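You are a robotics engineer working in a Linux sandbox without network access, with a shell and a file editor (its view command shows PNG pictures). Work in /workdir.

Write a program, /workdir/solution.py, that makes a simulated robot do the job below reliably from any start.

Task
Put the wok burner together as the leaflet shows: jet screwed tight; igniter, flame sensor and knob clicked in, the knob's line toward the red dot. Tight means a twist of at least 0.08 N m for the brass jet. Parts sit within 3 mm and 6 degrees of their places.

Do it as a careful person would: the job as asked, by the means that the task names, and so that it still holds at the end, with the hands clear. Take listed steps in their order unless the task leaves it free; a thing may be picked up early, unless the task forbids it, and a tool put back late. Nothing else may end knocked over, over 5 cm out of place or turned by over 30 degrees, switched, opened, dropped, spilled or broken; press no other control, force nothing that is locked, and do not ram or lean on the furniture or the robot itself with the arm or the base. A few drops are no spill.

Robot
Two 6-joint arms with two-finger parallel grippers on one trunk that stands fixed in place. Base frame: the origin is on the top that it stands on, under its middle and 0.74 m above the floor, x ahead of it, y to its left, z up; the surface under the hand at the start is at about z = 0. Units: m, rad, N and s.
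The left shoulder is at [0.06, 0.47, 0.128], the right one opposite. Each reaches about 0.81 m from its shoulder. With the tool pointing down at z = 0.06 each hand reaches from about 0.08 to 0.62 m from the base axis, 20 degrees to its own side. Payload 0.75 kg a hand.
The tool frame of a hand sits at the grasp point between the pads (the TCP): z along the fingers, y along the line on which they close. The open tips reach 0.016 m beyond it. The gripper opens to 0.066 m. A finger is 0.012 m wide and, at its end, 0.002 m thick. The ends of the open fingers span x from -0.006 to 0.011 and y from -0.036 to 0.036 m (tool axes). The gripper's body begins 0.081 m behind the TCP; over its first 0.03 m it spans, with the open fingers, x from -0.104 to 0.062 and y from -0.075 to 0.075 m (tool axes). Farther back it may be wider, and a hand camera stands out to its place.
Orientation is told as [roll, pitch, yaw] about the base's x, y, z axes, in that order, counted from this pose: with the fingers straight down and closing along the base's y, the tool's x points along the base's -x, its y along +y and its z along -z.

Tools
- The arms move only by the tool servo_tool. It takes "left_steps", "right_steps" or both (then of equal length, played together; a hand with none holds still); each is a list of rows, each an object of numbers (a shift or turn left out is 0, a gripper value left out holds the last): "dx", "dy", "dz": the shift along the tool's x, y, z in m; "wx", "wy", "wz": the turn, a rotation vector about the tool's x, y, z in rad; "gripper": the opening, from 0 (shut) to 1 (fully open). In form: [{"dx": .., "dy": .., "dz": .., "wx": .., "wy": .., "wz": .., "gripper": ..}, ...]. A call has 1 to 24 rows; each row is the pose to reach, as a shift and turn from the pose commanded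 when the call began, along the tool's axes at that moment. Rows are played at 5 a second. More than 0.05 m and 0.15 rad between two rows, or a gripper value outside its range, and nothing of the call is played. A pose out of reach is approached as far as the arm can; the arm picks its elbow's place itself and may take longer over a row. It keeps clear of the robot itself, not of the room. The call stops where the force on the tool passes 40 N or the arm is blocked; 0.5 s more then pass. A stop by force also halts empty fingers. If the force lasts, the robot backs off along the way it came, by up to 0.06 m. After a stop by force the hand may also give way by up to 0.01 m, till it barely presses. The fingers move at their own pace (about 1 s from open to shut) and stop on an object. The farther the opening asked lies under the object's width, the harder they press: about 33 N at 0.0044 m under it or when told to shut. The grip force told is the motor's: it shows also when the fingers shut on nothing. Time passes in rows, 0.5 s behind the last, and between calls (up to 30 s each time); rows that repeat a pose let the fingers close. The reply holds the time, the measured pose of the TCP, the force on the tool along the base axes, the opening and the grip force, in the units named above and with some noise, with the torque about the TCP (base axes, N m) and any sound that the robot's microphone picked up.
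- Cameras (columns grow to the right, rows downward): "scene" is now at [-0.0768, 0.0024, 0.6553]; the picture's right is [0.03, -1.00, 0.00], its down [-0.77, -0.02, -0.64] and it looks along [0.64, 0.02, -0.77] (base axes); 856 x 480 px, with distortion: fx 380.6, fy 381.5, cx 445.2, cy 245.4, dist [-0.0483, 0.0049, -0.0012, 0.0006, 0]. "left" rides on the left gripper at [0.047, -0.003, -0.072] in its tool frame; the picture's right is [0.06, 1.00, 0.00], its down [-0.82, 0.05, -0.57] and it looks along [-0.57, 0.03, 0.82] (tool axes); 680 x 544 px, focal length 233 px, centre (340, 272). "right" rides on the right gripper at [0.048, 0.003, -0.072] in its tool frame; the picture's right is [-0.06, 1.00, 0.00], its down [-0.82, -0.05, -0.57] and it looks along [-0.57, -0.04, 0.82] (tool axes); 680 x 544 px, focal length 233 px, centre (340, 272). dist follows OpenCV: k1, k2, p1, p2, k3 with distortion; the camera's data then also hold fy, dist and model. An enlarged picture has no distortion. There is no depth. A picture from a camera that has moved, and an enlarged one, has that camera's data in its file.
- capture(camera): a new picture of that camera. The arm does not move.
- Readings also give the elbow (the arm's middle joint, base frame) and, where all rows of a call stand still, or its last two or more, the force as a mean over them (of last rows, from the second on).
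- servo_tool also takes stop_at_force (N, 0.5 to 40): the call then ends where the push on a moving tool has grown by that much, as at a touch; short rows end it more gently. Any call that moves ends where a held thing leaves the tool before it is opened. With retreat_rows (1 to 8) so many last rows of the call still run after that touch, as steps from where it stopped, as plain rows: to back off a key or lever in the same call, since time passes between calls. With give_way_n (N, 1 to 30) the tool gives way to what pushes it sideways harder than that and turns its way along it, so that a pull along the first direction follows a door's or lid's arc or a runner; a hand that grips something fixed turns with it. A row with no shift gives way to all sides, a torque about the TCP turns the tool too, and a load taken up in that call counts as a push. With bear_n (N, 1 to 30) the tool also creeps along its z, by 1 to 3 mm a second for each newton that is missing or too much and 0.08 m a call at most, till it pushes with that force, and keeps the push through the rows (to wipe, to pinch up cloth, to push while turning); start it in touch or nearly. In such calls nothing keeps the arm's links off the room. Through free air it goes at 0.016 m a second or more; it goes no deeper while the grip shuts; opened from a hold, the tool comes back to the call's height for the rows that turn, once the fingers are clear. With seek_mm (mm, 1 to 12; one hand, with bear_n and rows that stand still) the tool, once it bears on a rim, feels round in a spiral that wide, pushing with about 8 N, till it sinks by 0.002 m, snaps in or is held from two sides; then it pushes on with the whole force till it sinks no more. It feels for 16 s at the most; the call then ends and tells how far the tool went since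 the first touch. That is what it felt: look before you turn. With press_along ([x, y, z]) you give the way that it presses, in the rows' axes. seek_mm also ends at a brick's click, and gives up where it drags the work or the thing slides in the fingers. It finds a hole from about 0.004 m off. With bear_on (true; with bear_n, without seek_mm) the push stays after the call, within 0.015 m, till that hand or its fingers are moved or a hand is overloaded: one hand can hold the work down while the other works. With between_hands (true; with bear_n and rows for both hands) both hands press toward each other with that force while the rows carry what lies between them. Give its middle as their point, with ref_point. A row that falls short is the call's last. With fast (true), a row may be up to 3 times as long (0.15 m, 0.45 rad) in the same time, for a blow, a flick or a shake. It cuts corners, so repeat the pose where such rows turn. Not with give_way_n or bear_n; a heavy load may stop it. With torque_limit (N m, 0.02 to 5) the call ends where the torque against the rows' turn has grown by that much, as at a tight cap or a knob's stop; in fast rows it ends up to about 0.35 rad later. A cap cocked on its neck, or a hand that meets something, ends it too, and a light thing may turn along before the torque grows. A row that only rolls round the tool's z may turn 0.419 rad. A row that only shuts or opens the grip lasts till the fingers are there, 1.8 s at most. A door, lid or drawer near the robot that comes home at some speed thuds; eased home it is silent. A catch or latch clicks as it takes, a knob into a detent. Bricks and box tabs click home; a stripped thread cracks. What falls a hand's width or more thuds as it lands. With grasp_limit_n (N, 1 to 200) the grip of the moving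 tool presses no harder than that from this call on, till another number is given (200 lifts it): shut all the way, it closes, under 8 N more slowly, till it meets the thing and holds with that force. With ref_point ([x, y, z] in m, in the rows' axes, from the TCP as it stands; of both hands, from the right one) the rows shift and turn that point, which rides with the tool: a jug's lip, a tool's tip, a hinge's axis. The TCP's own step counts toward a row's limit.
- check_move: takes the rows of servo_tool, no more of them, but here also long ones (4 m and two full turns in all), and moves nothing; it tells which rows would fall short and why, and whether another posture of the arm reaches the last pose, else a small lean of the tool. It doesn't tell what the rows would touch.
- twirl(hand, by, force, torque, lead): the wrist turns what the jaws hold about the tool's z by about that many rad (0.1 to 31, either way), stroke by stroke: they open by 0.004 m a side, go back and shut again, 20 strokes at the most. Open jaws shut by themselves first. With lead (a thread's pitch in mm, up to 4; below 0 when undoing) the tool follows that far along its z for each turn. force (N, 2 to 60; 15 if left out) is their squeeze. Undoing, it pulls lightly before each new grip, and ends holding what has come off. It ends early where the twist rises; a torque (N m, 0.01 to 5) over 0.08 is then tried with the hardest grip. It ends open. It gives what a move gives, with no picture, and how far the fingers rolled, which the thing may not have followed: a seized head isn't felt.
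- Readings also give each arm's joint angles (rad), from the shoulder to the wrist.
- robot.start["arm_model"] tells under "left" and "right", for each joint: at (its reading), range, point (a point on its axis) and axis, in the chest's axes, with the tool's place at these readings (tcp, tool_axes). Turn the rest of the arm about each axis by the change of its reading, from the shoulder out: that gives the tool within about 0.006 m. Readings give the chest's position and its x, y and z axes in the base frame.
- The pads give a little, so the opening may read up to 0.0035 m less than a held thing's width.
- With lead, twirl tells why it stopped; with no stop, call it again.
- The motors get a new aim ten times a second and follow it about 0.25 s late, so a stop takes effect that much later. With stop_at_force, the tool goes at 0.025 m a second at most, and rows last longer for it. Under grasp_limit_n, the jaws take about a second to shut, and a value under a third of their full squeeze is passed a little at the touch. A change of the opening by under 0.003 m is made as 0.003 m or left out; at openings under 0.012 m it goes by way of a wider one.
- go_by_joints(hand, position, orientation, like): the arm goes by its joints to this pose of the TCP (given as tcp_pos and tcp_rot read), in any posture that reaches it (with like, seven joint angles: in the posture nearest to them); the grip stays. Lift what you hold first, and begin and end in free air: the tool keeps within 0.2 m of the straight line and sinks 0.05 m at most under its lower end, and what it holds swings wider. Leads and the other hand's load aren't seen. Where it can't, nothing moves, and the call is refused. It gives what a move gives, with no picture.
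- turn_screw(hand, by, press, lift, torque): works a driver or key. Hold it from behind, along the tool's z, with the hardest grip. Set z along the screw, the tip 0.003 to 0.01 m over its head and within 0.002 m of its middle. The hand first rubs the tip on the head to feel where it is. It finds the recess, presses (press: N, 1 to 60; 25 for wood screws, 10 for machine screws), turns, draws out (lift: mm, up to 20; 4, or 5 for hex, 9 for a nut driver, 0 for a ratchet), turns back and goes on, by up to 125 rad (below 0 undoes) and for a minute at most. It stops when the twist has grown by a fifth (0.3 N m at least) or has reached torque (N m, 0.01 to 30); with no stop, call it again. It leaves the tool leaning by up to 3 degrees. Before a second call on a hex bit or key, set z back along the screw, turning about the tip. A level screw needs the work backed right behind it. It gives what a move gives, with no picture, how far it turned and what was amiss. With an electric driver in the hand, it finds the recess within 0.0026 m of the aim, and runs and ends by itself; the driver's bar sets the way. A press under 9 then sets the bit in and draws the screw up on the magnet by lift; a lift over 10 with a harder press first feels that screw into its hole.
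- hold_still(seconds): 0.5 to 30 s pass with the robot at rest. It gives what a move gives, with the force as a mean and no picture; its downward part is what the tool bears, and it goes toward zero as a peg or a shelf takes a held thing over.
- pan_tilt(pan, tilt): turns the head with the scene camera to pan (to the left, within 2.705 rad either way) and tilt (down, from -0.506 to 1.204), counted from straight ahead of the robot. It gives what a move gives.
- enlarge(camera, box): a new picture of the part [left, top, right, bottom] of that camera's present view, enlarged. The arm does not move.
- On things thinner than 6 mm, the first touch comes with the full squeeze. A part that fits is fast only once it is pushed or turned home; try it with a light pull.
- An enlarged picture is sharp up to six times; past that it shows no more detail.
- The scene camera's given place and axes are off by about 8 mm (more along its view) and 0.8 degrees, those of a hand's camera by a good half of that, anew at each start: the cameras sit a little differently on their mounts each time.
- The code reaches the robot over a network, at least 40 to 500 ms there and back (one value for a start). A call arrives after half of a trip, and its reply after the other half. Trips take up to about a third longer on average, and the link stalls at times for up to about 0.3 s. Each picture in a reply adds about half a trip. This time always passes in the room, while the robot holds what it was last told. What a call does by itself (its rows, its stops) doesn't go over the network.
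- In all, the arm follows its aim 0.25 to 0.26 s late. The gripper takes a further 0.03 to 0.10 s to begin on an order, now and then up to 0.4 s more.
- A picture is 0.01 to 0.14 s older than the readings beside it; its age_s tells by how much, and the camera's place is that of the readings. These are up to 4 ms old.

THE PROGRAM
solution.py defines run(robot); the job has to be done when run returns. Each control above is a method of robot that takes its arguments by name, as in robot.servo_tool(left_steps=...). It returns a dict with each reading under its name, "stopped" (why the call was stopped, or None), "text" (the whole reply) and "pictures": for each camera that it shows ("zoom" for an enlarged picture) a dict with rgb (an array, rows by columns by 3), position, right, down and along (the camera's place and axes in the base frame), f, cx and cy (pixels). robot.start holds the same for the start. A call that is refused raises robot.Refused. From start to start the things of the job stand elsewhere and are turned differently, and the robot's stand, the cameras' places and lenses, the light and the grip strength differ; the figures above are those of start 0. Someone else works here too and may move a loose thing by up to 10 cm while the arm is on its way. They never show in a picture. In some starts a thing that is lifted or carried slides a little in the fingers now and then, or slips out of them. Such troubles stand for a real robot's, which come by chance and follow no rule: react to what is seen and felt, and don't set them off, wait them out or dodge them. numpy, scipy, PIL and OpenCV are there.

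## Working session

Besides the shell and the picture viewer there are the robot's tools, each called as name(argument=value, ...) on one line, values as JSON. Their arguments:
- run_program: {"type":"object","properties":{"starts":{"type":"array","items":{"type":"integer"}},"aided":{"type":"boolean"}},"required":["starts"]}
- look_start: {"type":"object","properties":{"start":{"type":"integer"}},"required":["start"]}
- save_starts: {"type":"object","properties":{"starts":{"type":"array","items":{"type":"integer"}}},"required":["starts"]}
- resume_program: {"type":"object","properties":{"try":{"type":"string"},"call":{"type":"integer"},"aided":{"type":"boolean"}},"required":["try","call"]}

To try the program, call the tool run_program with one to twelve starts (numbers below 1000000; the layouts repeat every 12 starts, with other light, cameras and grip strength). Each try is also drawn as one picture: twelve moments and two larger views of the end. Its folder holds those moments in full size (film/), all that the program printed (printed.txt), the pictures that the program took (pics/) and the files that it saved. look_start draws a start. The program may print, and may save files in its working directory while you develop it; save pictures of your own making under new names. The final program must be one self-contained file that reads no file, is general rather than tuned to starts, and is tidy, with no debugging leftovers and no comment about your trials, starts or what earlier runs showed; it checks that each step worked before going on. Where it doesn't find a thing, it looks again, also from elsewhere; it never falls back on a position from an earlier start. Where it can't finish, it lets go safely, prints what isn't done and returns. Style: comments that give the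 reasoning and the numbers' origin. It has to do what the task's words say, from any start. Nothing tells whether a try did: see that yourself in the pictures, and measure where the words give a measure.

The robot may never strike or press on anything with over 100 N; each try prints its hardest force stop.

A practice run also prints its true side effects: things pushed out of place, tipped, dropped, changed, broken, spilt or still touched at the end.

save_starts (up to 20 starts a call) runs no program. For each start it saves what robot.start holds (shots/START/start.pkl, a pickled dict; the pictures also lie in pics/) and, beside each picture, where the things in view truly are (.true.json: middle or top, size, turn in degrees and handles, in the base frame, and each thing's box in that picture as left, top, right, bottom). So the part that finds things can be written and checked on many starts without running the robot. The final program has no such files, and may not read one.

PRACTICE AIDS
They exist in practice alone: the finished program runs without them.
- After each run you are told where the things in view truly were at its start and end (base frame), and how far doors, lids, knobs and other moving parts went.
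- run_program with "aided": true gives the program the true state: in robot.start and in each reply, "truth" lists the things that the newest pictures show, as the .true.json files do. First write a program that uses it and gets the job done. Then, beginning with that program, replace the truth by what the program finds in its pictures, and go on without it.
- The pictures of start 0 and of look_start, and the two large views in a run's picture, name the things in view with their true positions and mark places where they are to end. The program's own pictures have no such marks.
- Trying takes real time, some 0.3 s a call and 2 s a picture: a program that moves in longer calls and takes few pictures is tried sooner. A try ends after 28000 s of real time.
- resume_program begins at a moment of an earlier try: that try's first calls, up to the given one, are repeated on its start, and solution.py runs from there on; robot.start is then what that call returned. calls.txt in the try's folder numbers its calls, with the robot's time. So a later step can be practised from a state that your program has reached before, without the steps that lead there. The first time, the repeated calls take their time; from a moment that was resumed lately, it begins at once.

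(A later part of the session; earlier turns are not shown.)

```bash
cd /workdir && cat src/b_vision.py
```

```text
# ----------------------------------------------------------------------------- pictures

DIRECTIONS = 8      # edge directions that are told apart in the coarse search
EDGE = 0.045        # slope of the log colour per pixel at which an edge counts half


def camera_pose(picture):
    axes = np.c_[picture["right"], picture["down"], picture["along"]]
    return pose(picture["position"], Rotation.from_matrix(axes).as_matrix())


class View:
    """A picture without distortion and the best known pose T of its camera."""

    def __init__(self, picture, T):
        self.rgb, self.f, self.T = np.asarray(picture["rgb"]), picture["f"], T
        # The cameras count from the corner of the first pixel, arrays from its middle.
        self.centre = np.array([picture["cx"], picture["cy"]]) - 0.5
        self.size = np.array(self.rgb.shape[1::-1])
        # In logarithms an edge is as strong in the shade as in the light; the added
        # constant keeps the grain of black areas down.
        self.levels = [np.log(cv2.GaussianBlur(self.rgb.astype(np.float32), (0, 0), 0.8) + 30)]
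        self.responses = {}

    @property
    def eye(self):
        return self.T[:3, 3]

    def level(self, k):
        """The picture halved k times."""
        while len(self.levels) <= k:
            self.levels.append(cv2.pyrDown(self.levels[-1]))
        return self.levels[k]

    def project(self, points):
        local = carry(inverse(self.T), points)
        depth = np.maximum(local[..., 2], 1e-4)
        return self.f * local[..., :2] / depth[..., None] + self.centre, depth

    def rays(self, pixels):
        flat = (np.atleast_2d(pixels) - self.centre) / self.f
        return unit(np.c_[flat, np.ones(len(flat))]) @ self.T[:3, :3].T

    def shows(self, points, margin=3):
        pixels, depth = self.project(points)
        return (depth > 0.02) & ((pixels > margin) & (pixels < self.size - 1 - margin)).all(-1)

    def response(self, k):
        """For each direction a map from 0 to 1: is there an edge with that normal close by?"""
        if k not in self.responses:
            gx, gy = (cv2.Sobel(self.level(k), -1, *d, scale=1 / 8) for d in ((1, 0), (0, 1)))
            xx, yy, xy = (gx * gx).sum(2), (gy * gy).sum(2), (gx * gy).sum(2)
            maps = []
            for angle in np.arange(DIRECTIONS) * 2 * np.pi / DIRECTIONS:
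                match = (float(np.cos(angle)) * (xx - yy) + float(np.sin(angle)) * 2 * xy)
                match = (match / (xx + yy + EDGE ** 2)).clip(0) ** 2
                match[[0, -1]], match[:, [0, -1]] = 0, 0
                maps.append(match)
            self.responses[k] = np.array(maps)
        return self.responses[k]


class Lens:
    """Takes whole or enlarged pictures with one camera."""

    def __init__(self, robot, name):
        self.robot, self.name = robot, name
        self.frame = View(robot.start["pictures"][name], None)

    def shoot(self, T, points=None):
        """With points: enlarged till they just fit, as seen from camera pose T, by six at most."""
        if points is None:
            return self.robot.capture(camera=self.name)["pictures"][self.name]
        self.frame.T, size = T, self.frame.size
        pixels = self.frame.project(points)[0].clip(0, size)
        half = size * np.clip((np.ptp(pixels, axis=0) / size).max(), 1 / 6, 1) / 2
        middle = ((pixels.min(0) + pixels.max(0)) / 2).clip(half, size - half)
        area = np.r_[middle - half, middle + half].round().astype(int).tolist()
        return self.robot.enlarge(camera=self.name, box=area)["pictures"]["zoom"]


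class Trace:
    """The edges of some bodies as one view should show them, and how they move in it
    when the bodies move by a twist about the pivot."""

    def __init__(self, view, bodies, blockers, pivot):
        self.view = view
        parts = [body.edges(view.eye) for body in bodies]
        points, tangents, outward = (np.vstack(column) for column in zip(*parts))
        keep = np.flatnonzero(view.shows(points))
        for body in list(bodies) + list(blockers):
            rays = unit(view.eye - points[keep])
            # Started a little off the surface, or an edge would hide itself.
            starts = points[keep] + 0.3 * MM * rays + 0.05 * MM * outward[keep]
            # The last 35 mm before a hand's camera are its own housing.
            free = np.linalg.norm(view.eye - starts, axis=1) - 35 * MM
            keep = keep[body.cut(starts, rays) > free]
        self.points, self.tangents, self.outward = points[keep], tangents[keep], outward[keep]
        # An edge counts by its length in the picture. An outline nearly always shows;
        # whether a crease does is up to the light.
        lengths = np.linalg.norm(np.cross(self.tangents, unit(self.points - view.eye)), axis=1)
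        self.weights = lengths * np.where(self.outward.any(1), 1, 0.35) + 1e-6
        self.found = 0 * self.weights       # how well each point lies on an edge of the picture
        self.place(np.eye(4), pivot)

    def place(self, M, pivot):
        view, points = self.view, carry(M, self.points)
        self.pixels, depth = view.project(points)
        self.scale = view.f / depth
        right, down, along = view.T[:3, :3].T
        flat = (self.pixels - view.centre) / view.f
        by_shift = (np.array([right, down]) - flat[..., None] * along) * self.scale[:, None, None]
        by_turn = np.cross((points - carry(M, pivot))[:, None], by_shift)
        self.rates = np.concatenate([by_shift, by_turn], axis=2)
        tangents = np.einsum("nij,nj->ni", by_shift, self.tangents @ M[:3, :3].T)
        self.normals = unit(tangents[:, ::-1] * [1, -1])

    def scores(self, twists, grain, most=250):
        """For each twist the share of edge points that land within about grain (m) of an
        edge of their own direction."""
        some = np.linspace(0, len(self.points) - 1, min(most, len(self.points))).astype(int)
        k = int(np.clip(np.round(np.log2(np.median(self.scale) * grain / 1.5)), 0, 4))
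        maps = self.view.response(k)
        normals = self.normals[some]
        direction = np.round(np.arctan2(normals[:, 1], normals[:, 0]) / np.pi * DIRECTIONS)
        pixels = self.pixels[some, :, None] + self.rates[some] @ twists.T
        u, v = (pixels / 2 ** k + 0.5).astype(np.int32).transpose(1, 0, 2)
        found = maps[direction.astype(int)[:, None] % DIRECTIONS,
                     v.clip(0, maps.shape[1] - 1), u.clip(0, maps.shape[2] - 1)]
        return self.weights[some] @ found / self.weights[some].sum()

    def measure(self, reach):
        """Looks along each point's normal for the likeliest edge within about reach (m).
        Gives its offset and the reach in pixels, and its strength from 0 to 1."""
        reach = np.maximum(self.scale * reach, 1.0)
        k = int(np.clip(np.log2(np.median(reach) / 2.5), 0, 3))
        steps = np.arange(-12, 13)
        sideways = self.normals[:, ::-1] * [1, -1]
        strips = []
        for side in (-1.5, 0, 1.5):
            at = ((self.pixels / 2 ** k + side * sideways)[:, None]
                  + steps[:, None] * self.normals[:, None]).astype(np.float32)
            strips.append(cv2.remap(self.view.level(k), at[..., 0], at[..., 1],
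                                    cv2.INTER_LINEAR, borderMode=cv2.BORDER_REPLICATE))
        mean = sum(strips) / 3
        across = np.linalg.norm(mean[:, 3:-1] - mean[:, 1:-3], axis=2) / 2
        lengthwise = np.linalg.norm(strips[2] - strips[0], axis=2)[:, 2:-2] / 3
        # The place is taken from the plain values: logarithms would push it to the dark side.
        slope = np.linalg.norm(np.exp(mean[:, 2:]) - np.exp(mean[:, :-2]), axis=2)
        before, here, after = slope[:, :-2], slope[:, 1:-1], slope[:, 2:]
        peak = (here >= before) & (here > after)
        between = 0.5 * (after - before) / np.maximum(2 * here - before - after, 1e-9) * peak
        offsets = (steps[2:-2] + between) * 2 ** k
        strength = peak * across ** 2 / (across ** 2 + 4 * lengthwise ** 2 + EDGE ** 2)
        best = (strength * np.exp(-0.5 * (offsets / reach[:, None]) ** 2)).argmax(1)
        rows = np.arange(len(best))
        return offsets[rows, best], reach, strength[rows, best]


def spread(shift, tilt, spin=None, axes=np.eye(3)):
    """How unsure a pose is: a matrix that makes twists of unit normal noise."""
    tilt = np.broadcast_to(tilt, 2)
    S = np.zeros((6, 6))
    S[:3, :3] = axes * np.broadcast_to(shift, 3)
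    S[3:, 3:] = axes * np.r_[tilt, tilt[0] if spin is None else spin]
    return S


class Fit:
    """Moves some bodies as one until their edges lie on those in the views.

    M is that motion, support the share of the visible edges that were found, and
    cover the covariance of the twist that is left about the pivot."""

    def __init__(self, views, bodies, blockers, pivot, unsure, grain=2 * MM, search=True):
        self.pivot, self.unsure = pivot, unsure
        self.M, self.support, self.count, self.traces = np.eye(4), 0.0, 0, []
        self.cover = unsure @ unsure.T
        traces = self.trace(views, bodies, blockers)
        if not traces:
            return
        starts = self.search(traces, grain) if search else [np.eye(4)]
        tried = [self.refine(traces, M, grain * np.array([1, 0.7, 0.5, 0.3])) for M in starts]
        self.M = max(tried, key=lambda result: result[1])[0]
        self.traces = self.trace(views, bodies, blockers)
        if self.traces:
            reaches = np.geomspace(max(grain / 2, 0.4 * MM), 0.25 * MM, 6)
            self.M, self.support, self.cover = self.refine(self.traces, self.M, reaches)
            self.count = sum(len(trace.points) for trace in self.traces)

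    def trace(self, views, bodies, blockers):
        """The edges that show after the motion so far, carried back to before it."""
        moved, back = [body.at(self.M @ body.T) for body in bodies], inverse(self.M)
        traces = [Trace(view, moved, blockers, self.pivot) for view in views]
        for trace in traces:
            trace.points = carry(back, trace.points)
            trace.tangents = trace.tangents @ self.M[:3, :3]
        return [trace for trace in traces if len(trace.points) >= 8]

    def search(self, traces, grain, count=2500, rounds=4, kept=4):
        """Tries random twists, breeds the best, and gives a few that differ."""
        random = np.random.default_rng(0)
        shares = np.sqrt([len(trace.points) for trace in traces])
        swarm = random.normal(size=(count, 6))
        for k in range(rounds):
            twists = swarm @ self.unsure.T
            coarse = grain * (2 if k < 2 else 1)
            merit = shares @ [trace.scores(twists, coarse) for trace in traces] / shares.sum()
            order = np.argsort(0.002 * (swarm ** 2).sum(1) - merit)
            parents = swarm[order[:40]]
            swarm = np.repeat(parents, count // 80, axis=0)
            swarm = np.r_[parents, swarm + 0.4 * 0.55 ** k * random.normal(size=swarm.shape)]
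        moves = np.vstack([trace.rates / trace.scale[:, None, None] for trace in traces])[::5]
        chosen = [np.zeros(6)]
        for twist in twists[order[:150]]:
            if len(chosen) < kept and all(
                    np.sqrt(((moves @ (twist - other)) ** 2).sum(1).mean()) > grain / 2
                    for other in chosen):
                chosen.append(twist)
        return [motion(twist, self.pivot) for twist in chosen]

    def refine(self, traces, M, reaches):
        """Least squares on the distances to the nearest edges, with a shrinking reach."""
        prior = np.linalg.inv(self.unsure @ self.unsure.T)
        for reach in reaches:
            H, g = prior.copy(), -prior @ twist_of(M, self.pivot)
            for trace in traces:
                trace.place(M, self.pivot)
                offset, pixels, strength = trace.measure(reach)
                trace.found = strength * np.exp(-0.5 * (offset / pixels) ** 2)
                J = np.einsum("ni,nij->nj", trace.normals, trace.rates)
                weighted = J.T * (trace.found * strength / pixels ** 2)
                H, g = H + weighted @ J, g + weighted @ offset
            M = motion(np.linalg.solve(H, g), carry(M, self.pivot)) @ M
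        found, weights = np.hstack([(trace.found, trace.weights) for trace in traces])
        return M, float(np.average(found, weights=weights)), np.linalg.inv(H)
```

```bash
cd /workdir && cat src/e_find.py
```

```text
# ----------------------------------------------------------------------------- finding parts

# Brightness, red over green and green over blue (logarithms): the middle and the spread of
# each paint, wide enough for daylight, lamplight and shade.
COLOURS = {"brass": ((4.55, 0.22, 0.6), (0.45, 0.2, 0.2)),
           "copper": ((4.85, 0.42, 0.4), (0.45, 0.17, 0.25)),
           "white": ((5.35, 0, 0), (0.28, 0.12, 0.12)),
           "grey": ((4.75, 0.08, 0.08), (0.35, 0.12, 0.12)),
           "black": ((4.2, -0.05, -0.08), (0.5, 0.13, 0.16)),
           "green": ((4.95, -0.37, -0.05), (0.45, 0.2, 0.17)),
           "red": ((4.7, 1, -0.05), (0.5, 0.3, 0.3))}
# Shares of a part's edges that show: wood grain and clutter give under 0.4, the wrong part
# up to 0.6.
CLEAR, SURE, FAINT = 0.62, 0.55, 0.3
PAINT = 0.3                 # what the right colour counts beside them
UPRIGHT = 0.03              # decides between upright and upside down where both fit alike


def tones(logs):
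    return logs @ np.array([[1 / 3, 1, 0], [1 / 3, -1, 1], [1 / 3, 0, -1]], np.float32)


def on_plate(x, y, margin=0.0):
    """Whether a spot is on one of the dark plates under the arms."""
    return (x < 0.165 + margin) & (abs(abs(y) - 0.46) < 0.105 + margin)


def likeness(values, middle, width):
    return np.exp(-0.5 * (((values - middle) / width) ** 2).sum(-1))


def paint_match(views, part, blockers):
    """How much of the part's visible surface has the part's colour."""
    found, within = [0.0], part.middle + 0.9 * (sample(part.coat, 300) - part.middle)
    for view in views:
        rays = unit(carry(part.T, within) - view.eye)
        depth = part.cut(view.eye, rays)
        free = depth < first_cut(blockers, view.eye, rays)
        points = view.eye + rays[free] * depth[free, None]
        u, v = view.project(points[view.shows(points)])[0].round().astype(int).T
        found += list(likeness(tones(view.level(0)[v, u]), *COLOURS[part.colour]))
    return float(np.mean(found))


def credible(support, paint):
    """Clear edges are enough, since glossy paint mirrors its surroundings; faint ones
    need the right colour too."""
    return support + min(paint, SURE - FAINT) > SURE + 0.05


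class Chart:
    """Views from one place, laid flat as a map of the table, for the search by colour."""

    CELL = 2 * MM

    def __init__(self, views, tops):
        self.views, self.eye = views, views[0].eye
        x, y = np.mgrid[0.02:0.74:self.CELL, -0.7:0.74:self.CELL]
        self.points = np.dstack([x, y, tops.T[2, 3] + (BOARD + 8) * MM + 0 * x]).astype(np.float32)
        self.tones, sharp = np.zeros_like(self.points), np.zeros(x.shape, np.float32)
        for view in views:
            u, v = view.project(self.points)[0].astype(np.float32).transpose(2, 0, 1)
            shown = view.shows(self.points)
            flat = cv2.remap(view.level(1), u / 2, v / 2, cv2.INTER_LINEAR)
            self.tones[shown] = tones(flat[shown])
            detail = view.level(0) - cv2.GaussianBlur(view.level(0), (0, 0), 2)
            detail = cv2.GaussianBlur(np.linalg.norm(detail, axis=2), (0, 0), 3)
            sharp[shown] = cv2.remap(detail, u, v, cv2.INTER_LINEAR)[shown]
        seen = sharp > 0
        rays = unit(self.points - self.eye).reshape(-1, 3)
        heights = self.eye[2] + rays[:, 2] * tops.cut(self.eye, rays) - tops.T[2, 3]
        heights = (heights.reshape(x.shape) / MM).round()
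        # A spot is odd where it is sharper than a shadow and differs from the surface that
        # belongs there: the steel, the base's sides, the board, the table, or the dark plates
        # under the arms. Each comes with the number of cells by which its border is in doubt.
        plates = on_plate(x, y)
        surfaces = [(heights == 0, 5), ((heights < 0) & (heights > BOARD), 5),
                    (heights == BOARD, 5), ((heights == TABLE) & ~plates, 13),
                    (plates & (y > 0), 13), (plates & (y < 0), 13)]
        self.odd = (heights >= TABLE) * sharp ** 2 / (sharp ** 2 + 0.03 ** 2)
        for area, doubt in surfaces:
            if (area & seen).any():
                near = ndimage.maximum_filter(area, doubt)
                self.odd[near] *= 1 - self.plainness(area & seen)[near]

    def plainness(self, area):
        """How like its surface each spot is. Shade is followed by a mean over some 30 mm
        that leaves out what stands out."""
        ground = np.median(self.tones[area], axis=0)
        for _ in range(3):
            weights = area * (likeness(self.tones, ground, (0.2, 0.04, 0.07)) + 1e-3)
            sums = np.dstack([self.tones * weights[..., None], weights]).astype(np.float32)
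            sums = cv2.blur(cv2.blur(sums, (31, 31)), (31, 31))
            ground = sums[..., :3] / (sums[..., 3:] + 1e-9)
        return likeness(self.tones, ground, (0.25, 0.05, 0.08))

    def spots(self, part, blockers, count):
        """Rays to the likeliest patches with the part's colour and size."""
        patches = self.odd * likeness(self.tones, *COLOURS[part.colour])
        known = patches > 0.05
        rays = unit(self.points[known] - self.eye)
        known[known] = np.isfinite(first_cut(blockers, self.eye, rays))
        patches[ndimage.binary_dilation(known)] = 0
        radii = np.linalg.norm(part.skin[:, :2] - part.middle[:2], axis=1)
        inner, outer = radii.min() - 4 * MM, max(radii.max(), 8 * MM)
        beyond = 8 * MM + (part.radius if isinstance(part, Support) else outer)
        half = int(beyond / self.CELL) + 5
        x, y = self.CELL * np.mgrid[-half:half + 1, -half:half + 1]
        radii, sectors = np.hypot(x, y), (np.arctan2(y, x) % np.pi * 6 / np.pi).astype(int)
        on, *around = (cv2.filter2D(patches, -1, area / area.sum()) for area in (
            (radii >= inner) & (radii <= outer),
            *((radii > beyond) & (sectors == k) for k in range(6))))
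        # A stripe, such as the board's edge, goes on to both sides; a part does not.
        merit = cv2.GaussianBlur(on - 0.9 * np.max(around, axis=0), (0, 0), 1.5)
        peaks = np.nonzero((merit == ndimage.maximum_filter(merit, 9)) & (merit > 0.02))
        best = np.argsort(-merit[peaks])[:count]
        return list(zip(merit[peaks][best], unit(self.points[peaks][best] - self.eye)))


def leaning(tilts, step):
    """Rotations that tip a part by each tilt in all directions, about a step apart."""
    return [turn(way * Z) @ turn(tilt * Y) for tilt in tilts
            for way in np.linspace(0, 2 * np.pi, int(2 * np.pi * np.sin(tilt) / step) + 1, False)]


def lying(part, step):
    """Rotations that lay a part on its side, which for a pan support is either of its faces."""
    spins = (90, -90) if isinstance(part, Support) else [0]
    return [R @ turn(spin * DEG * Z) for R in leaning([np.pi / 2], step) for spin in spins]


def attitudes(part, relief):
    """How a part may lie: at rest, or leaning on something that high, a rack at the least."""
    step = min(4 * MM / part.radius, 15 * DEG)
    leans = np.arange(0, min(max(relief, 17 * MM) / part.radius, 46 * DEG), step)
    tilts = np.unique((part.rests[:, None] + np.r_[leans, -leans]).clip(0, np.pi))
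    return leaning(tilts, step)


def spin_marks(views, part, T, blockers):
    """Turns a part about its axis to where its spokes or its line show clearly better."""
    def merit(angle):
        marks = part.marks.at(T @ pose(rotation=turn(angle * Z)))
        traces = [Trace(view, [marks], [part.outline.at(T), *blockers], T[:3, 3]) for view in views]
        chance = 0.2 if angle else 0.1
        return sum(len(trace.points) * (trace.scores(np.zeros((1, 6)), MM)[0] - chance)
                   for trace in traces if len(trace.points))
    return T @ pose(rotation=turn(Z * max(np.arange(0, 360 / part.folds, 4) * DEG, key=merit)))


class SunkPin(Body):
    """A pin that lies on the table within an arm's plate. The plate does not bear it, but
    hides it up to some level over its axis. Its thin ends may stick out at the plate's side."""

    def __init__(self, pin, level):
        super().__init__(pin.solids, spacing=pin.spacing)
        self.level = level

    def edges(self, eye):
        foot, axis = self.T[:3, 3], self.T[:3, 2]
        across = unit(np.cross(Z, axis))
        up = np.cross(axis, across)
        points, tangents, outward = super().edges(eye)
        free = (points - foot) @ up > self.level
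        keep = free | (np.linalg.norm(np.cross(points - foot, axis), axis=1) < 4 * MM)
        found = [(points[keep], tangents[keep], (outward * free[:, None])[keep])]
        r, z = self.solids[0].a.T[..., None]
        half = np.sqrt((r ** 2 - self.level ** 2).clip(0))
        for side in (across, -across):
            rim = foot + self.level * up + z * axis + half * side
            found += [straight_edge(rim[k], rim[k + 1], side, self.spacing)
                      for k in np.flatnonzero(half[:-1] + half[1:])]
        return [np.vstack(column) for column in zip(*found)]


class Sighting:
    """A part fitted to some views, starting from pose T that is off by about shift and tilt.
    steady: its slope is known, so it turns about the vertical alone."""

    def __init__(self, views, part, T, blockers, shift, tilt, steady=False):
        def unsure(spin):
            S = spread(shift, tilt, spin, T[:3, :3])
            S[3:5] *= 0.01 if steady else 1
            return S

        grain = float(np.clip(max(shift, tilt * part.radius) / 2, 0.7 * MM, 2 * MM))
        models = [part.outline if part.marks else part]
        if part.is_pin and abs(T[2, 2]) < 0.3 and on_plate(*carry(T, part.middle)[:2], 25 * MM):
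            # The plates stand 1 to 11 mm high; each level takes 0.7 mm more off the pin's width.
            models += [SunkPin(part, level * MM) for level in (1.9, 2.8, 3.5, 4, 4.4, 4.7)]
        spin = tilt if part.folds and not part.marks else 1e-4
        fit = max((Fit(views, [model.at(T)], blockers, carry(T, part.middle), unsure(spin), grain)
                   for model in models), key=lambda fit: fit.support)
        if part.marks:
            T = spin_marks(views, part, fit.M @ T, blockers)
            fit = Fit(views, [part.at(T)], blockers, carry(T, part.middle), unsure(5 * DEG), MM,
                      search=False)
        self.T = fit.M @ T
        self.paint = paint_match(views, part.at(self.T), blockers)
        # Few edges agree by chance more easily than many.
        self.support = fit.support * min(fit.count / 40, 1)
        self.merit = fit.support * fit.count / (fit.count + 6) + UPRIGHT * self.T[2, 2]
        self.rank, self.traces = self.merit + PAINT * self.paint, fit.traces

    def against(self, rival):
        """The rank in a contest with another pose in the same view. A part that is upside down
        has the same outline, so the edges that only one pose has count extra, if they are many.
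        By chance 0.15 of them would be found."""
        for mine, other in zip(self.traces, rival.traces):
            own = mine.weights * (cdist(mine.pixels, other.pixels).min(1) > 2 * MM * mine.scale)
            if own.sum() > 50:
                return self.rank + 1.5 * (np.average(mine.found, weights=own) - 0.15)
        return self.rank


def guesses(view, part, centre, relief, blockers):
    """Rough poses of the part near a point, one for each attitude, the likeliest first."""
    reach = np.clip(part.radius, 15 * MM, 22 * MM)     # a half hidden patch lies off the middle
    steps = np.arange(-reach, reach, 1.2 * MM)
    across = turn_onto(Z, unit(centre - view.eye))[:, :2]
    shifts = np.array(list(itertools.product(steps, steps))) @ across.T
    shifts = shifts[np.linalg.norm(shifts, axis=1) < reach]
    moves = view.project(centre + shifts)[0] - view.project(centre)[0]
    near = centre + (part.skin - part.middle) * 1.2
    hiding = [body for body in blockers if isinstance(body, Part)
              and np.isfinite(body.cut(near, unit(view.eye - near))).any()]
    paint, tried = likeness(tones(view.level(1)), *COLOURS[part.colour]).astype(np.float32), []
    for R in attitudes(part, relief):
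        T = part.about(centre, R)
        trace = Trace(view, [part.outline.at(T)], hiding, centre)
        if len(trace.points):
            pixels = np.float32(view.project(carry(T, sample(part.coat, 20)))[0][:, None] + moves)
            scores = (trace.scores(np.c_[shifts, 0 * shifts], 1.5 * MM, 80) + UPRIGHT * R[2, 2]
                      + PAINT * cv2.remap(paint, pixels / 2, None, cv2.INTER_NEAREST).mean(0)
                      - 0.2 * (shifts ** 2).sum(1) / reach ** 2)
            lean = abs(part.rests - angle_between(R[:, 2], Z)).min()
            tried.append((scores.max() - 0.15 * lean, shifted(T, shifts[scores.argmax()])))
    return [T for _, T in sorted(tried, key=lambda entry: -entry[0])]


class Silhouette:
    """Rates thousands of poses of a pan support in one view at once, by the dark area
    within its outline and the edges along it. A pose is a rotation and the place of its weight."""

    def __init__(self, view, part, centre, things):
        self.view, weight = view, part.skin.mean(0)
        corners = np.insert(part.OUTLINE, 1, 0, axis=1) * MM - weight
        rim = np.vstack([np.linspace(a, b, round(length(b - a) / (6 * MM)), False)
                         for a, b in zip(corners, np.roll(corners, -1, 0))])
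        self.steps = np.roll(rim, -1, 0) - rim
        self.rim, self.walls = rim + self.steps / 2, np.cross(Y, self.steps) * 10 * MM
        grid = np.mgrid[-59:12:7, 0:1, 4:78:7].reshape(3, -1).T * MM
        self.face = grid[part.at(np.eye(4)).distance(grid, MM) < 0] - weight
        self.level = int(np.log2(view.f / length(centre - view.eye) * 1.5 * MM).clip(0, 3))
        # Red tells black from wood and steel even where it mirrors the sky.
        red = view.level(self.level + 1)[..., 0]
        self.dark = np.tanh((np.percentile(red, 65) - 0.4 - red) / 0.15)
        v, u = np.nonzero(self.dark > -0.5)
        rays = view.rays(np.c_[u, v] * 2 ** (self.level + 1))
        self.fresh = np.ones_like(red)      # zero where a known thing explains the dark
        self.fresh[v, u] = np.isinf(first_cut(things, view.eye + 35 * MM * rays, rays))
        self.fresh = ndimage.minimum_filter(self.fresh, 3)
        self.dark *= self.fresh

    def merit(self, R, spots, coarse):
        def look(maps, points, *layer):
            pixels = self.view.project(points @ R.swapaxes(1, 2) + spots[:, None])[0]
            shrunk = round(self.view.size[0] / maps.shape[-1])
            u, v = (pixels / shrunk + 0.5).astype(int).transpose(2, 0, 1)
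            return maps[(*layer, v.clip(0, maps.shape[-2] - 1), u.clip(0, maps.shape[-1] - 1))]

        sight = (unit(self.view.eye - spots)[:, None] @ R)[:, 0]
        facing, near = sight @ self.walls.T, 5 * MM * np.sign(sight[:, None] * Y)
        area = (look(self.dark, self.rim) * facing.clip(0)).sum(1)
        area += look(self.dark, self.face + near).sum(1) * abs(sight[:, 1]) * (7 * MM) ** 2
        # Where a wall shows, the outline runs along the far face.
        outline = self.rim - near * np.sign(facing)[..., None]
        du, dv, _ = (self.steps @ R.swapaxes(1, 2) @ self.view.T[:3, :3]).transpose(2, 0, 1)
        direction = np.round(np.arctan2(-du, dv) / np.pi * DIRECTIONS).astype(int) % DIRECTIONS
        edges = look(self.view.response(self.level + coarse), outline, direction)
        # Both as shares: of twice a face's area, and of the way round it.
        lengths = look(self.fresh, outline) * np.hypot(du, dv)
        return area / 0.005 + ((edges - FAINT) * lengths).sum(1) / 0.3


def tumbles(views, part, centre, blockers):
    """Like guesses, for a pan support. Leaning on its neighbours it may have any attitude,
    so random poses climb side by side, ever fewer and in ever smaller steps."""
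    def hover(R, spots):
        """By how much it is sunk into the tops, or higher above them than a rack or slot."""
        above = spots * [1, 1, 0] + 0.3 * Z
        room = spots[:, 2] + (R[:, 2] @ corners.T).min(1) - 0.3 + tops.cut(above, 0 * above - Z)
        return abs(room - room.clip(0, 18 * MM)).clip(0, 0.1)

    def merit(R, spots, coarse):
        return np.mean([one.merit(R, spots, coarse) for one in shown], 0) - hover(R, spots) / 0.1

    (tops, *things), random, weight = blockers, np.random.default_rng(0), part.skin.mean(0)
    corners = np.vstack([solid.corners for solid in part.solids]) - weight
    shown = [Silhouette(view, part, centre, things) for view in views]
    R = Rotation.from_quat(random.normal(size=(50000, 4))).as_matrix()
    R[:6000] = [turn(way * DEG * Z) @ turn_onto(up, Z)
                for up in part.UPS for way in range(0, 360, 9)] * 25
    spots = (centre + random.normal(0, 14 * MM, (len(R), 3))
             + random.uniform(-0.05, 0.1, (len(R), 1)) * unit(views[-1].eye - centre))
    best = np.argsort(hover(R, spots))[:15000]
    best = best[np.argsort(-merit(R[best], spots[best], True))]
    for stage, count in enumerate((900, 600, 400, 250, 160, 100, 70, 50, 40, 40)):
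        moves = random.normal(size=(count, 16, 6)) * 0.8 ** stage
        moves[:, 0] = 0
        moves, parents = moves.reshape(-1, 6), best[:count].repeat(16)
        R = Rotation.from_rotvec(moves[:, 3:] * 10 * DEG).as_matrix() @ R[parents]
        spots = spots[parents] + moves[:, :3] * 4 * MM
        merits = merit(R, spots, stage < 5).reshape(count, 16)
        best = (16 * np.arange(count) + merits.argmax(1))[np.argsort(-merits.max(1))]
    return [(merits.flat[k], pose(spots[k], R[k]) @ pose(-weight)) for k in best]


class Place(collections.namedtuple("Place", "body local")):
    """A pose that goes along with a body."""

    @property
    def T(self):
        return self.body.T @ self.local


class Bench:
    """What is known of the burner, of the furniture around it and of the parts."""

    def __init__(self, burner, feet):
        self.parts = kit()
        self.fittings, self.tops = Body(FITTINGS, burner), Body([BASE, *TOPS], burner)
        self.stands, self.bounds = Body(STANDS, burner), Body(BOUNDS, burner)
        self.feet, self.mast = feet, Body([MAST], pose())

    @property
    def burner(self):
        return self.fittings.T

    def move_burner(self, T):
        """The burner stands loose on the board, and takes along what is on it."""
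        M = levelled(T, self.burner[2, 3]) @ inverse(self.burner)
        riders = [part for part in self.things()[2:] if self.on_burner(part.centre)]
        for body in [self.fittings, *riders]:
            body.T = M @ body.T
        base = Block(carry(inverse(self.tops.T) @ self.burner, BASE.corners) / MM)
        self.tops = Body([base, *TOPS], self.tops.T)

    def on_burner(self, point):
        return BASE.distance(carry(inverse(self.burner), [point]) * [1, 1, 0] - MM * Z)[0] < 0

    def things(self, but=None):
        """All that stands on the tops."""
        return [self.fittings, self.stands] + [
            part for part in self.parts if part is not but and part.T is not None]

    def solids(self, but=None):
        return [self.tops, *self.things(but)]

    def obstacles(self, but=None):
        return [*self.things(but), self.bounds, *self.feet, self.mast]

    def free(self, part, seats, racks=()):
        """Those of some seats on the burner and racks on the board that no other part is in."""
        taken = [other.T[:3, 3] for other in self.things(part)[2:] if other.name == part.name]
        places = [Place(self.stands, T) for T in racks] + [Place(self.fittings, T) for T in seats]
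        return [place for place in places
                if all(length(place.T[:3, 3] - foot) > 20 * MM for foot in taken)]

    def grounded(self, part, T, eye):
        """Slides a part along the line of sight till it rests on something, as one picture
        tells its direction far better than its distance. None if it could not lie so."""
        bearers = [self.tops, self.fittings, self.stands] + [
            other for other in self.things(part)[2:] if self.holder(other, other.T)]
        skin = carry(T, sample(part.skin, 300))
        shifts = np.arange(-24, 24, 0.8)[:, None] * MM * unit(carry(T, part.middle) - eye)
        room = distances(bearers, (skin + shifts[:, None]).reshape(-1, 3), 4 * MM)
        room = room.reshape(len(shifts), -1)
        # It rests where it touches something on all sides of its weight.
        outward = (skin - skin.mean(0)) @ np.array([heading(k * 30 * DEG) for k in range(12)]).T
        rests = [k for k, gaps in enumerate(room) if abs(gaps.min()) < 1.5 * MM
                 and outward[gaps < 3 * MM].max(0).min() > -4 * MM]
        return shifted(T, shifts[min(rests, key=lambda k: abs(room[k].min()))]) if rests else None

    def heights(self, points, but=None):
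        """How high whatever stands under these points reaches."""
        above = np.atleast_2d(points) * [1, 1, 0] + 0.3 * Z
        return 0.3 - first_cut(self.solids(but), above, 0 * above - Z)

    def drop(self, part, T):
        """How far a part in that pose can sink before it lies on something."""
        skin = carry(T, part.skin)
        return float(np.clip((skin[:, 2] - self.heights(skin, part)).min(), 0, 0.2))

    def holder(self, part, T):
        """The seat or rack in which a part in that pose stands, if any."""
        return next((place for place in self.free(part, part.seats, RACKS)
                     if length((place.T - T)[:2, 3]) < 12 * MM and abs(T[2, 2]) > 0.8), None)

    def rim(self, part, T):
        """How far a part in that pose has to rise to be free."""
        return part.depth if self.holder(part, T) else 0.0

    def place_of(self, part):
        """Where the part is. A holder tells that better than a picture does."""
        holder = self.holder(part, part.T)
        ground = self.fittings if self.on_burner(part.centre) else self.stands
        T = matched(part, holder.T, part.T) if holder else part.T
        return Place(ground, inverse(ground.T) @ T)

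    def relief(self, part, centre):
        """How uneven the ground is around a part at that spot."""
        around = [centre + share * part.radius * heading(k * 22.5 * DEG)
                  for k in range(16) for share in (0.5, 1.1)]
        return np.ptp(self.heights(around, part).clip(-1))

    def settled(self, part, T, eye):
        """Like grounded; and with nothing to lean on, the part lies at rest."""
        centre, tilt = carry(T, part.middle), angle_between(T[:3, 2], Z)
        if isinstance(part, Support):
            up = max(part.UPS @ T[:3, :3].T, key=lambda up: up[2])
            weight = carry(T, part.skin.mean(0))
            T = motion(np.r_[0, 0, 0, turn_vector(turn_onto(up, Z))], weight) @ T
        elif self.relief(part, centre) < 2 * MM:
            rest = min(part.rests, key=lambda rest: abs(rest - tilt))
            axis = np.sin(rest) * heading(bearing(T[:3, 2])) + np.cos(rest) * Z
            T = part.about(centre, turn_onto(T[:3, 2], axis) @ T[:3, :3])
        return self.grounded(part, T, eye)

    def recognise(self, view, part, centre, blockers):
        """The best sighting of the part near a point, in a pose in which it could lie."""
        if isinstance(part, Support):
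            return self.recognise_support([view], part, centre, blockers)
        sightings, axes = [], []
        for T in guesses(view, part, centre, self.relief(part, centre), blockers)[:30]:
            T = self.settled(part, T, view.eye) if len(sightings) < 4 else None
            if T is not None and all(angle_between(T[:3, 2], axis) > 2 * MM / part.radius
                                     for axis in axes):
                seen = Sighting([view], part, T, blockers, 2 * MM, 3 * MM / part.radius)
                axes += [T[:3, 2], seen.T[:3, 2]]
                seen.T = self.settled(part, seen.T, view.eye)
                if seen.T is not None:
                    sightings.append(seen)
        return max(sightings, key=lambda seen: seen.rank, default=None)

    def recognise_support(self, views, part, centre, blockers):
        """Mirrored in depth, a support has nearly the same outline. A second view tells the
        two apart, and so does whether it could lie there."""
        found, tried, eye = [], [], views[0].eye
        for merit, rough in tumbles(views, part, centre, blockers):
            for T in (self.settled(part, rough, eye), rough):
                # The sums are 1 + 2 cos of the angle between two poses: 18 and 6 degrees.
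                if T is not None and len(found) < 10 and (T * rough)[:3, :3].sum() > 2.9 and all(
                        (T * other)[:3, :3].sum() < 2.99 for other in tried):
                    seen = Sighting(views, part, T, blockers, 2.5 * MM, 4 * DEG)
                    resting = self.grounded(part, seen.T, eye)
                    seen.T = seen.T if resting is None or views[1:] else resting
                    found.append((seen.support + merit / 2 + 0.1 * (resting is not None)
                                  - 0.2 * self.clashes(part, seen.T), seen))
                    tried += [T, seen.T]
        return max(found, key=lambda entry: entry[0])[1]

    def clashes(self, part, T):
        return distances(self.things(part), carry(T, part.skin), MM).min() < -3 * MM

    def search(self, chart, part, hiders, closer, count):
        """Sightings of the part at up to count patches of its colour, the likeliest first.
        closer gives an enlarged view of some points."""
        blockers, found = self.solids(part) + hiders, []
        spots = chart.spots(part, [*self.things(part), self.bounds, *self.feet, *hiders], count)
        for patch, ray in spots:
            ground = self.tops.cut(chart.eye, ray[None])[0]
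            if np.isinf(ground) or (patch < 0.6 * spots[0][0] and any(
                    credible(seen.support, seen.paint) for _, seen in found)):
                continue
            low, *raised = (chart.eye + ray * (ground + z * MM / ray[2]) for z in (9, 28, 47))
            view = closer(around(low, part.radius + 25 * MM))
            seen = self.recognise(view, part, low, blockers)
            # Propped on the base's edge or on the burner, its middle is higher and nearer.
            for centre in raised * (not isinstance(part, Support)):
                if not (seen and seen.merit > CLEAR) and (
                        self.relief(part, centre) > (centre - low)[2] - 6 * MM):
                    both = filter(None, [seen, self.recognise(view, part, centre, blockers)])
                    seen = max(both, key=lambda sighting: sighting.rank, default=None)
            if seen and seen.merit + PAINT * patch > FAINT and not self.clashes(part, seen.T) and (
                    seen.paint > 0.1 or seen.merit > CLEAR and isinstance(part, Support)):
                found.append((seen.rank + 2 * PAINT * patch, seen))
        return [seen for _, seen in sorted(found, key=lambda entry: -entry[0])]
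```

```bash
cd /workdir && cat src/g_see.py
```

```text
# ----------------------------------------------------------------------------- looking

def matched(part, T, model):
    """Of the poses in which the part looks the same as in T, the one nearest to the model."""
    if part.folds:
        return max(alike(part, T), key=lambda other: (other * model)[:3, :3].sum())
    axis = -T[:3, 2] if part.reversible and T[:3, 2] @ model[:3, 2] < 0 else T[:3, 2]
    return part.about(carry(T, part.middle), turn_onto(model[:3, 2], axis) @ model[:3, :3])


def misfit(part, T, goal):
    """How far a part's middle is from where it would be at the goal, and by what angle."""
    twist = twist_of(matched(part, T, goal) @ inverse(goal), carry(goal, part.middle))
    return length(twist[:3]), length(twist[3:])


class Eyes:
    """All that is done with the three cameras."""

    def __init__(self, robot, arms):
        self.robot, self.arms, self.lens = robot, arms, Lens(robot, "scene")
        self.head, self.bench = None, None
        self.refuted = collections.defaultdict(list)    # where a close look found no such part

    def head_view(self, points):
        return View(self.lens.shoot(self.head, points), self.head)

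    def limbs(self):
        return [limb for arm in self.arms for limb in arm.limbs()]

    def overview(self):
        """Six enlarged pictures that cover the arms' reach. The burner as first seen in them,
        set level, defines the frame, and so tells the head's pose in it."""
        if self.bench is None:
            self.robot.pan_tilt(pan=0.0, tilt=0.95)
            self.head = camera_pose(self.lens.shoot(None))
        views = [self.head_view(list(itertools.product(xs, ys, (0, 0.04))))
                 for xs in ((0.08, 0.34), (0.3, 0.68))
                 for ys in ((-0.6, -0.16), (-0.2, 0.24), (0.2, 0.64))]
        if self.bench is None:
            seen = self.find_burner(views)
            self.bench = Bench(levelled(seen, seen[2, 3]), [arm.foot for arm in self.arms])
            self.head = self.bench.burner @ inverse(seen) @ self.head
            for view in views:
                view.T = self.head
        elif not self.track_burner(views):
            self.bench.move_burner(self.find_burner(views))
            self.track_burner(views)
        return views

    def find_burner(self, views):
        """Fits the burner's fittings around each round red patch, in any turn."""
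        dots = []
        for view in views:
            red = likeness(tones(view.level(0)), *COLOURS["red"])
            blobs = cv2.GaussianBlur(red, (0, 0), 3) - 2 * cv2.GaussianBlur(red, (0, 0), 12)
            v, u = np.nonzero((blobs == ndimage.maximum_filter(blobs, 25)) & (blobs > 0.02))
            for merit, ray in zip(blobs[v, u], view.rays(np.c_[u, v])):
                # The robot stands on the table, so the steel top is about that much above zero.
                dots.append((merit, view.eye + ray * (-TABLE * MM - view.eye[2]) / ray[2]))
        dots = [dot for _, dot in sorted(dots, key=lambda entry: -entry[0])[:4]]
        for yaw, dot in itertools.product(sorted(range(-180, 180, 12), key=abs), dots):
            T = pose(dot, turn(yaw * DEG * Z)) @ place(-DOT_X, 0, 0)
            sight = turn_onto(Z, unit(dot - views[0].eye))
            unsure = spread((3 * MM, 3 * MM, 15 * MM), 0, axes=sight)
            near = [view for view in views if view.shows(around(T[:3, 3], 0.07)).any()]
            fit = Fit(near, [Body(FITTINGS, T)], [], dot, unsure + spread(0, DEG, 5 * DEG), 3 * MM)
            T = fit.M @ T
            fit = Fit(near, [Body(FITTINGS, T)], [], dot, spread(12 * MM, DEG), MM, search=False)
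            if fit.support > SURE:
                return fit.M @ T
        raise Trouble("the burner is not to be seen")

    def survey(self, parts, views, closer, patches=6):
        """Checks that these parts lie where they did, and seeks those that don't. Clear
        sightings are settled first, big parts before small ones, so that a faint one cannot
        take another part's place. Without a clear one, the last known place is the best guess."""
        bench, hiders = self.bench, self.limbs()
        before = {part: part.T for part in sorted(parts, key=lambda part: -part.radius)
                  if part.T is None or not self.lies_at(views, part, part.T, hiders)}
        for part in before:
            part.T = None
        for part in before:
            if isinstance(part, Support):
                part.T = next((place.T for place in bench.free(part, SLOTS, RACKS[::-1])
                               if self.lies_at(views, part, place.T, hiders, unseen=False)), None)
            part.sure = part.T is not None and before[part] is None
        chart = Chart(views, bench.tops) if before else None
        for least in (CLEAR, 0):
            for part in before:
                if part.T is None:
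                    seen = next((seen for seen in bench.search(chart, part, hiders, closer, patches)
                                 if seen.merit > CLEAR or not self.is_refuted(part, seen.T)), None)
                    if seen and seen.merit > least:
                        part.T = seen.T
                        part.sure = seen.merit > CLEAR and not isinstance(part, Support)
            for part, T in before.items():
                part.T = T if part.T is None else part.T

    def review(self):
        """Unseats the parts that the head no longer sees in their seats. Of one that is mostly
        hidden by now, it can tell nothing."""
        view = self.head_view(around(self.bench.burner[:3, 3] + 30 * MM * Z, 0.12))
        self.track_burner([view])
        for part in self.bench.parts:
            if part.seat is not None:
                blockers = self.bench.solids(part) + self.limbs()
                there = Fit([view], [part], blockers, part.centre, spread(0.5 * MM, 0.7 * DEG),
                            0.7 * MM, search=False)
                other = Sighting([view], part, part.T, blockers, 3 * MM, 4 * DEG)
                if there.count > 80 and there.support < max(FAINT, other.support - 0.2):
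                    print(f"the {part.name} has left its seat")
                    part.T, part.seat, part.sure, part.fast = other.T, None, False, False

    def refute(self, part):
        if part.T is not None:
            self.refuted[part].append(part.centre)
        part.T, part.sure = None, False

    def is_refuted(self, part, T):
        return any(length(carry(T, part.middle) - spot) < 15 * MM for spot in self.refuted[part])

    def lies_at(self, views, part, T, hiders, unseen=True):
        """Whether the views show the part in that pose; unseen where they can't tell."""
        centre, blockers = carry(T, part.middle), self.bench.solids(part) + hiders
        views = [view for view in views if view.shows(centre)]
        fit = Fit(views, [part.at(T)], blockers, centre, spread(3 * MM, 3 * DEG))
        if fit.count < 25:
            return unseen
        return credible(fit.support, paint_match(views, part.at(fit.M @ T), blockers))

    def find_fingers(self, arm, views):
        """The camera sits some mm off its given place; the open fingers in its pictures
        tell where."""
        views = [copy.copy(view) for view in views]
        for grain, search in ((2.5 * MM, True), (0.7 * MM, False)):
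            for view in views:
                view.T = arm.eye
            ends, roots = (Body(finger_pair(sections, OPEN / MM), np.eye(4), MM)
                           for sections in (FINGER_END, FINGER_ROOT))
            fit = Fit(views, [ends], [roots], arm.eye[:3, 3], spread(5 * MM, 0.5 * DEG),
                      grain, search)
            if fit.support < SURE:
                raise Trouble(f"the {arm.name} camera does not show its fingers")
            arm.eye = inverse(fit.M) @ arm.eye

    def fit_landmarks(self, views, pivot, doubt, others=()):
        """Fits the burner's fittings together with the parts that are seated on it."""
        bench = self.bench
        marks = [bench.fittings, *others] + [part for part in bench.parts if part.seat is not None]
        blockers = self.limbs() + [thing for thing in bench.things() if thing not in marks]
        grain = float(np.clip(length(doubt[:3]) / 2, MM, 4 * MM))
        return Fit(views, marks, blockers, pivot, doubt, grain)

    def track_burner(self, views):
        """Follows the burner, which creeps by a mm or two under the work; tells if it could."""
        burner = self.bench.burner
        fit = self.fit_landmarks(views, burner[:3, 3],
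                                 spread((1.5 * MM, 1.5 * MM, 0.01 * MM), 0.002 * DEG, 0.5 * DEG))
        seen = fit.support > 0.45 and fit.count > 60
        if seen:
            self.bench.move_burner(fit.M @ burner)
        return seen

    def find_hand(self, arm, views, others=()):
        """Corrects the arm's model by the landmarks as its camera sees them."""
        here = arm.pose
        fit = self.fit_landmarks(views, here[:3, 3], arm.doubt(), others)
        if fit.support < 0.4 or fit.count < 60:
            return False
        arm.seen_at(inverse(fit.M) @ here, fit.cover)
        for view in views:
            view.T = arm.pose @ arm.eye
        return True

    def untangle(self, arm, part):
        """Finds a pan support's attitude anew, in views from several sides."""
        views = self.views_of(arm, part, 35 * MM)
        blockers = self.bench.solids(part) + self.limbs()
        seen = Sighting(views, part, part.T, blockers, 3 * MM, 3 * DEG)
        weight = carry(part.T, part.skin.mean(0))
        other = self.bench.recognise_support(views, part, weight, blockers)
        part.T = other.T if other.support > seen.support + 0.03 else seen.T

    def inspect(self, arm, part, shift):
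        """A close look at a lying part, which is thought to be within about shift of part.T."""
        bench = self.bench
        if isinstance(part, Support) and not part.sure:
            self.untangle(arm, part)
        view = arm.view(around(part.centre, part.radius + 3 * shift + 4 * MM))
        blockers = bench.solids(part) + [arm.fingers()]
        tilt = max(shift / part.radius, 2 * DEG)
        seen = Sighting([view], part, part.T, blockers, shift, tilt)
        # From straight above a slope hardly shows, so a new one has to fit clearly better.
        steady = Sighting([view], part, part.T, blockers, shift, tilt, steady=True)
        seen = seen if seen.rank > steady.rank + 0.03 else steady
        if not part.reversible:
            T = part.about(part.centre, part.T[:3, :3] @ DOWN)
            flipped = Sighting([view], part, T, blockers, shift, tilt)
            seen = flipped if flipped.against(seen) > seen.against(flipped) + 0.02 else seen
        if isinstance(part, Support):
            if part.sure and seen.support < 0.7:    # its straight edges fit wrong poses that well
                part.sure = False
                return self.inspect(arm, part, shift)
        elif seen.support < SURE:
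            other = bench.recognise(view, part, part.centre, blockers)
            seen = other if other and other.against(seen) > seen.against(other) + 0.03 else seen
        if not credible(seen.support, seen.paint):
            self.refute(part)
            raise Trouble(f"the {part.name} is not where it was seen")
        # Where it seems to hover or be sunk, either the arm is lower or higher than thought,
        # or the distance is off, which rests on a size known to about 0.1 mm.
        held = inverse(arm.pose) @ matched(part, seen.T, part.T)
        T = None if bench.holder(part, seen.T) else bench.grounded(part, seen.T, view.eye)
        if T is not None and abs(T[2, 3] - seen.T[2, 3]) < 12 * MM:
            vague = 0.1 * MM * length(part.centre - view.eye) / part.skin[:, 0].max() + 0.3 * MM
            arm.seen_at(shifted(arm.pose, (T - seen.T)[2, 3] * Z),
                        np.diag([1, 1, vague / 3, 1, 1, 1]) ** 2)
            T = bench.grounded(part, arm.pose @ held, (arm.pose @ arm.eye)[:3, 3])
        part.T, part.sure = arm.pose @ held, True
        if T is not None and length((T - part.T)[:3, 3]) < 6 * MM:
            part.T = T

    def aligned(self, view, point, doubt, others):
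        """Corrects one view's pose by the landmarks in it; tells if it could."""
        fit = self.fit_landmarks([view], point, doubt, others)
        view.T = inverse(fit.M) @ view.T
        return fit.support > 0.45 and fit.count > 100

    def side_views(self, point, others):
        """The burner around a point, from the parked hands, which look at it from the sides."""
        views = [arm.view(around(0.7 * point + 0.3 * self.bench.burner[:3, 3], 0.1))
                 for arm in self.arms if arm.parked]
        return [view for view in views
                if self.aligned(view, point, spread(6 * MM, 0.7 * DEG), others)]

    def views_of(self, arm, part, margin=15 * MM):
        """Views of a part at the hand from all three cameras, brought into agreement by the
        landmarks. Beside the burner there may be none; then the hand's own view has to do."""
        wide, close = arm.view(), arm.view(around(part.centre, part.radius + margin))
        head = self.head_view(around(part.centre, part.radius + margin + 10 * MM))
        others = [] if self.bench.on_burner(part.centre) else [self.bench.stands]
        if others:
            if not (self.find_hand(arm, [wide, close], others)
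                    and self.aligned(head, part.centre, spread(1.5 * MM, 0.1 * DEG), others)):
                return [close]
        elif not any([self.track_burner([head]), self.find_hand(arm, [wide, close])]):
            self.overview()
            self.review()
            raise Trouble("the burner is not as it was seen")
        return [close, head, *self.side_views(part.centre, others)]

    def measure(self, arm, part, shift, tilt):
        """Finds a held or placed part; each view gives the distance that the others lack."""
        held = arm.part is part
        if held:
            part.T = arm.pose @ inverse(arm.grip.G)
        views = self.views_of(arm, part)
        if held:
            part.T = arm.pose @ inverse(arm.grip.G)
        blockers = self.bench.solids(part) + self.limbs()
        seen = Sighting(views, part, part.T, blockers, shift, tilt)
        if seen.support < SURE:
            wider = Sighting(views, part, part.T, blockers, 3 * shift, 3 * tilt)
            seen = wider if wider.support > seen.support + 0.05 else seen
        part.sure = seen.support > FAINT
        if not part.sure:
            raise Trouble(f"the {part.name} is not to be seen at the {arm.name} hand")
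        part.T = seen.T
        if held:
            arm.grip = arm.grip._replace(G=inverse(part.T) @ arm.pose)
```

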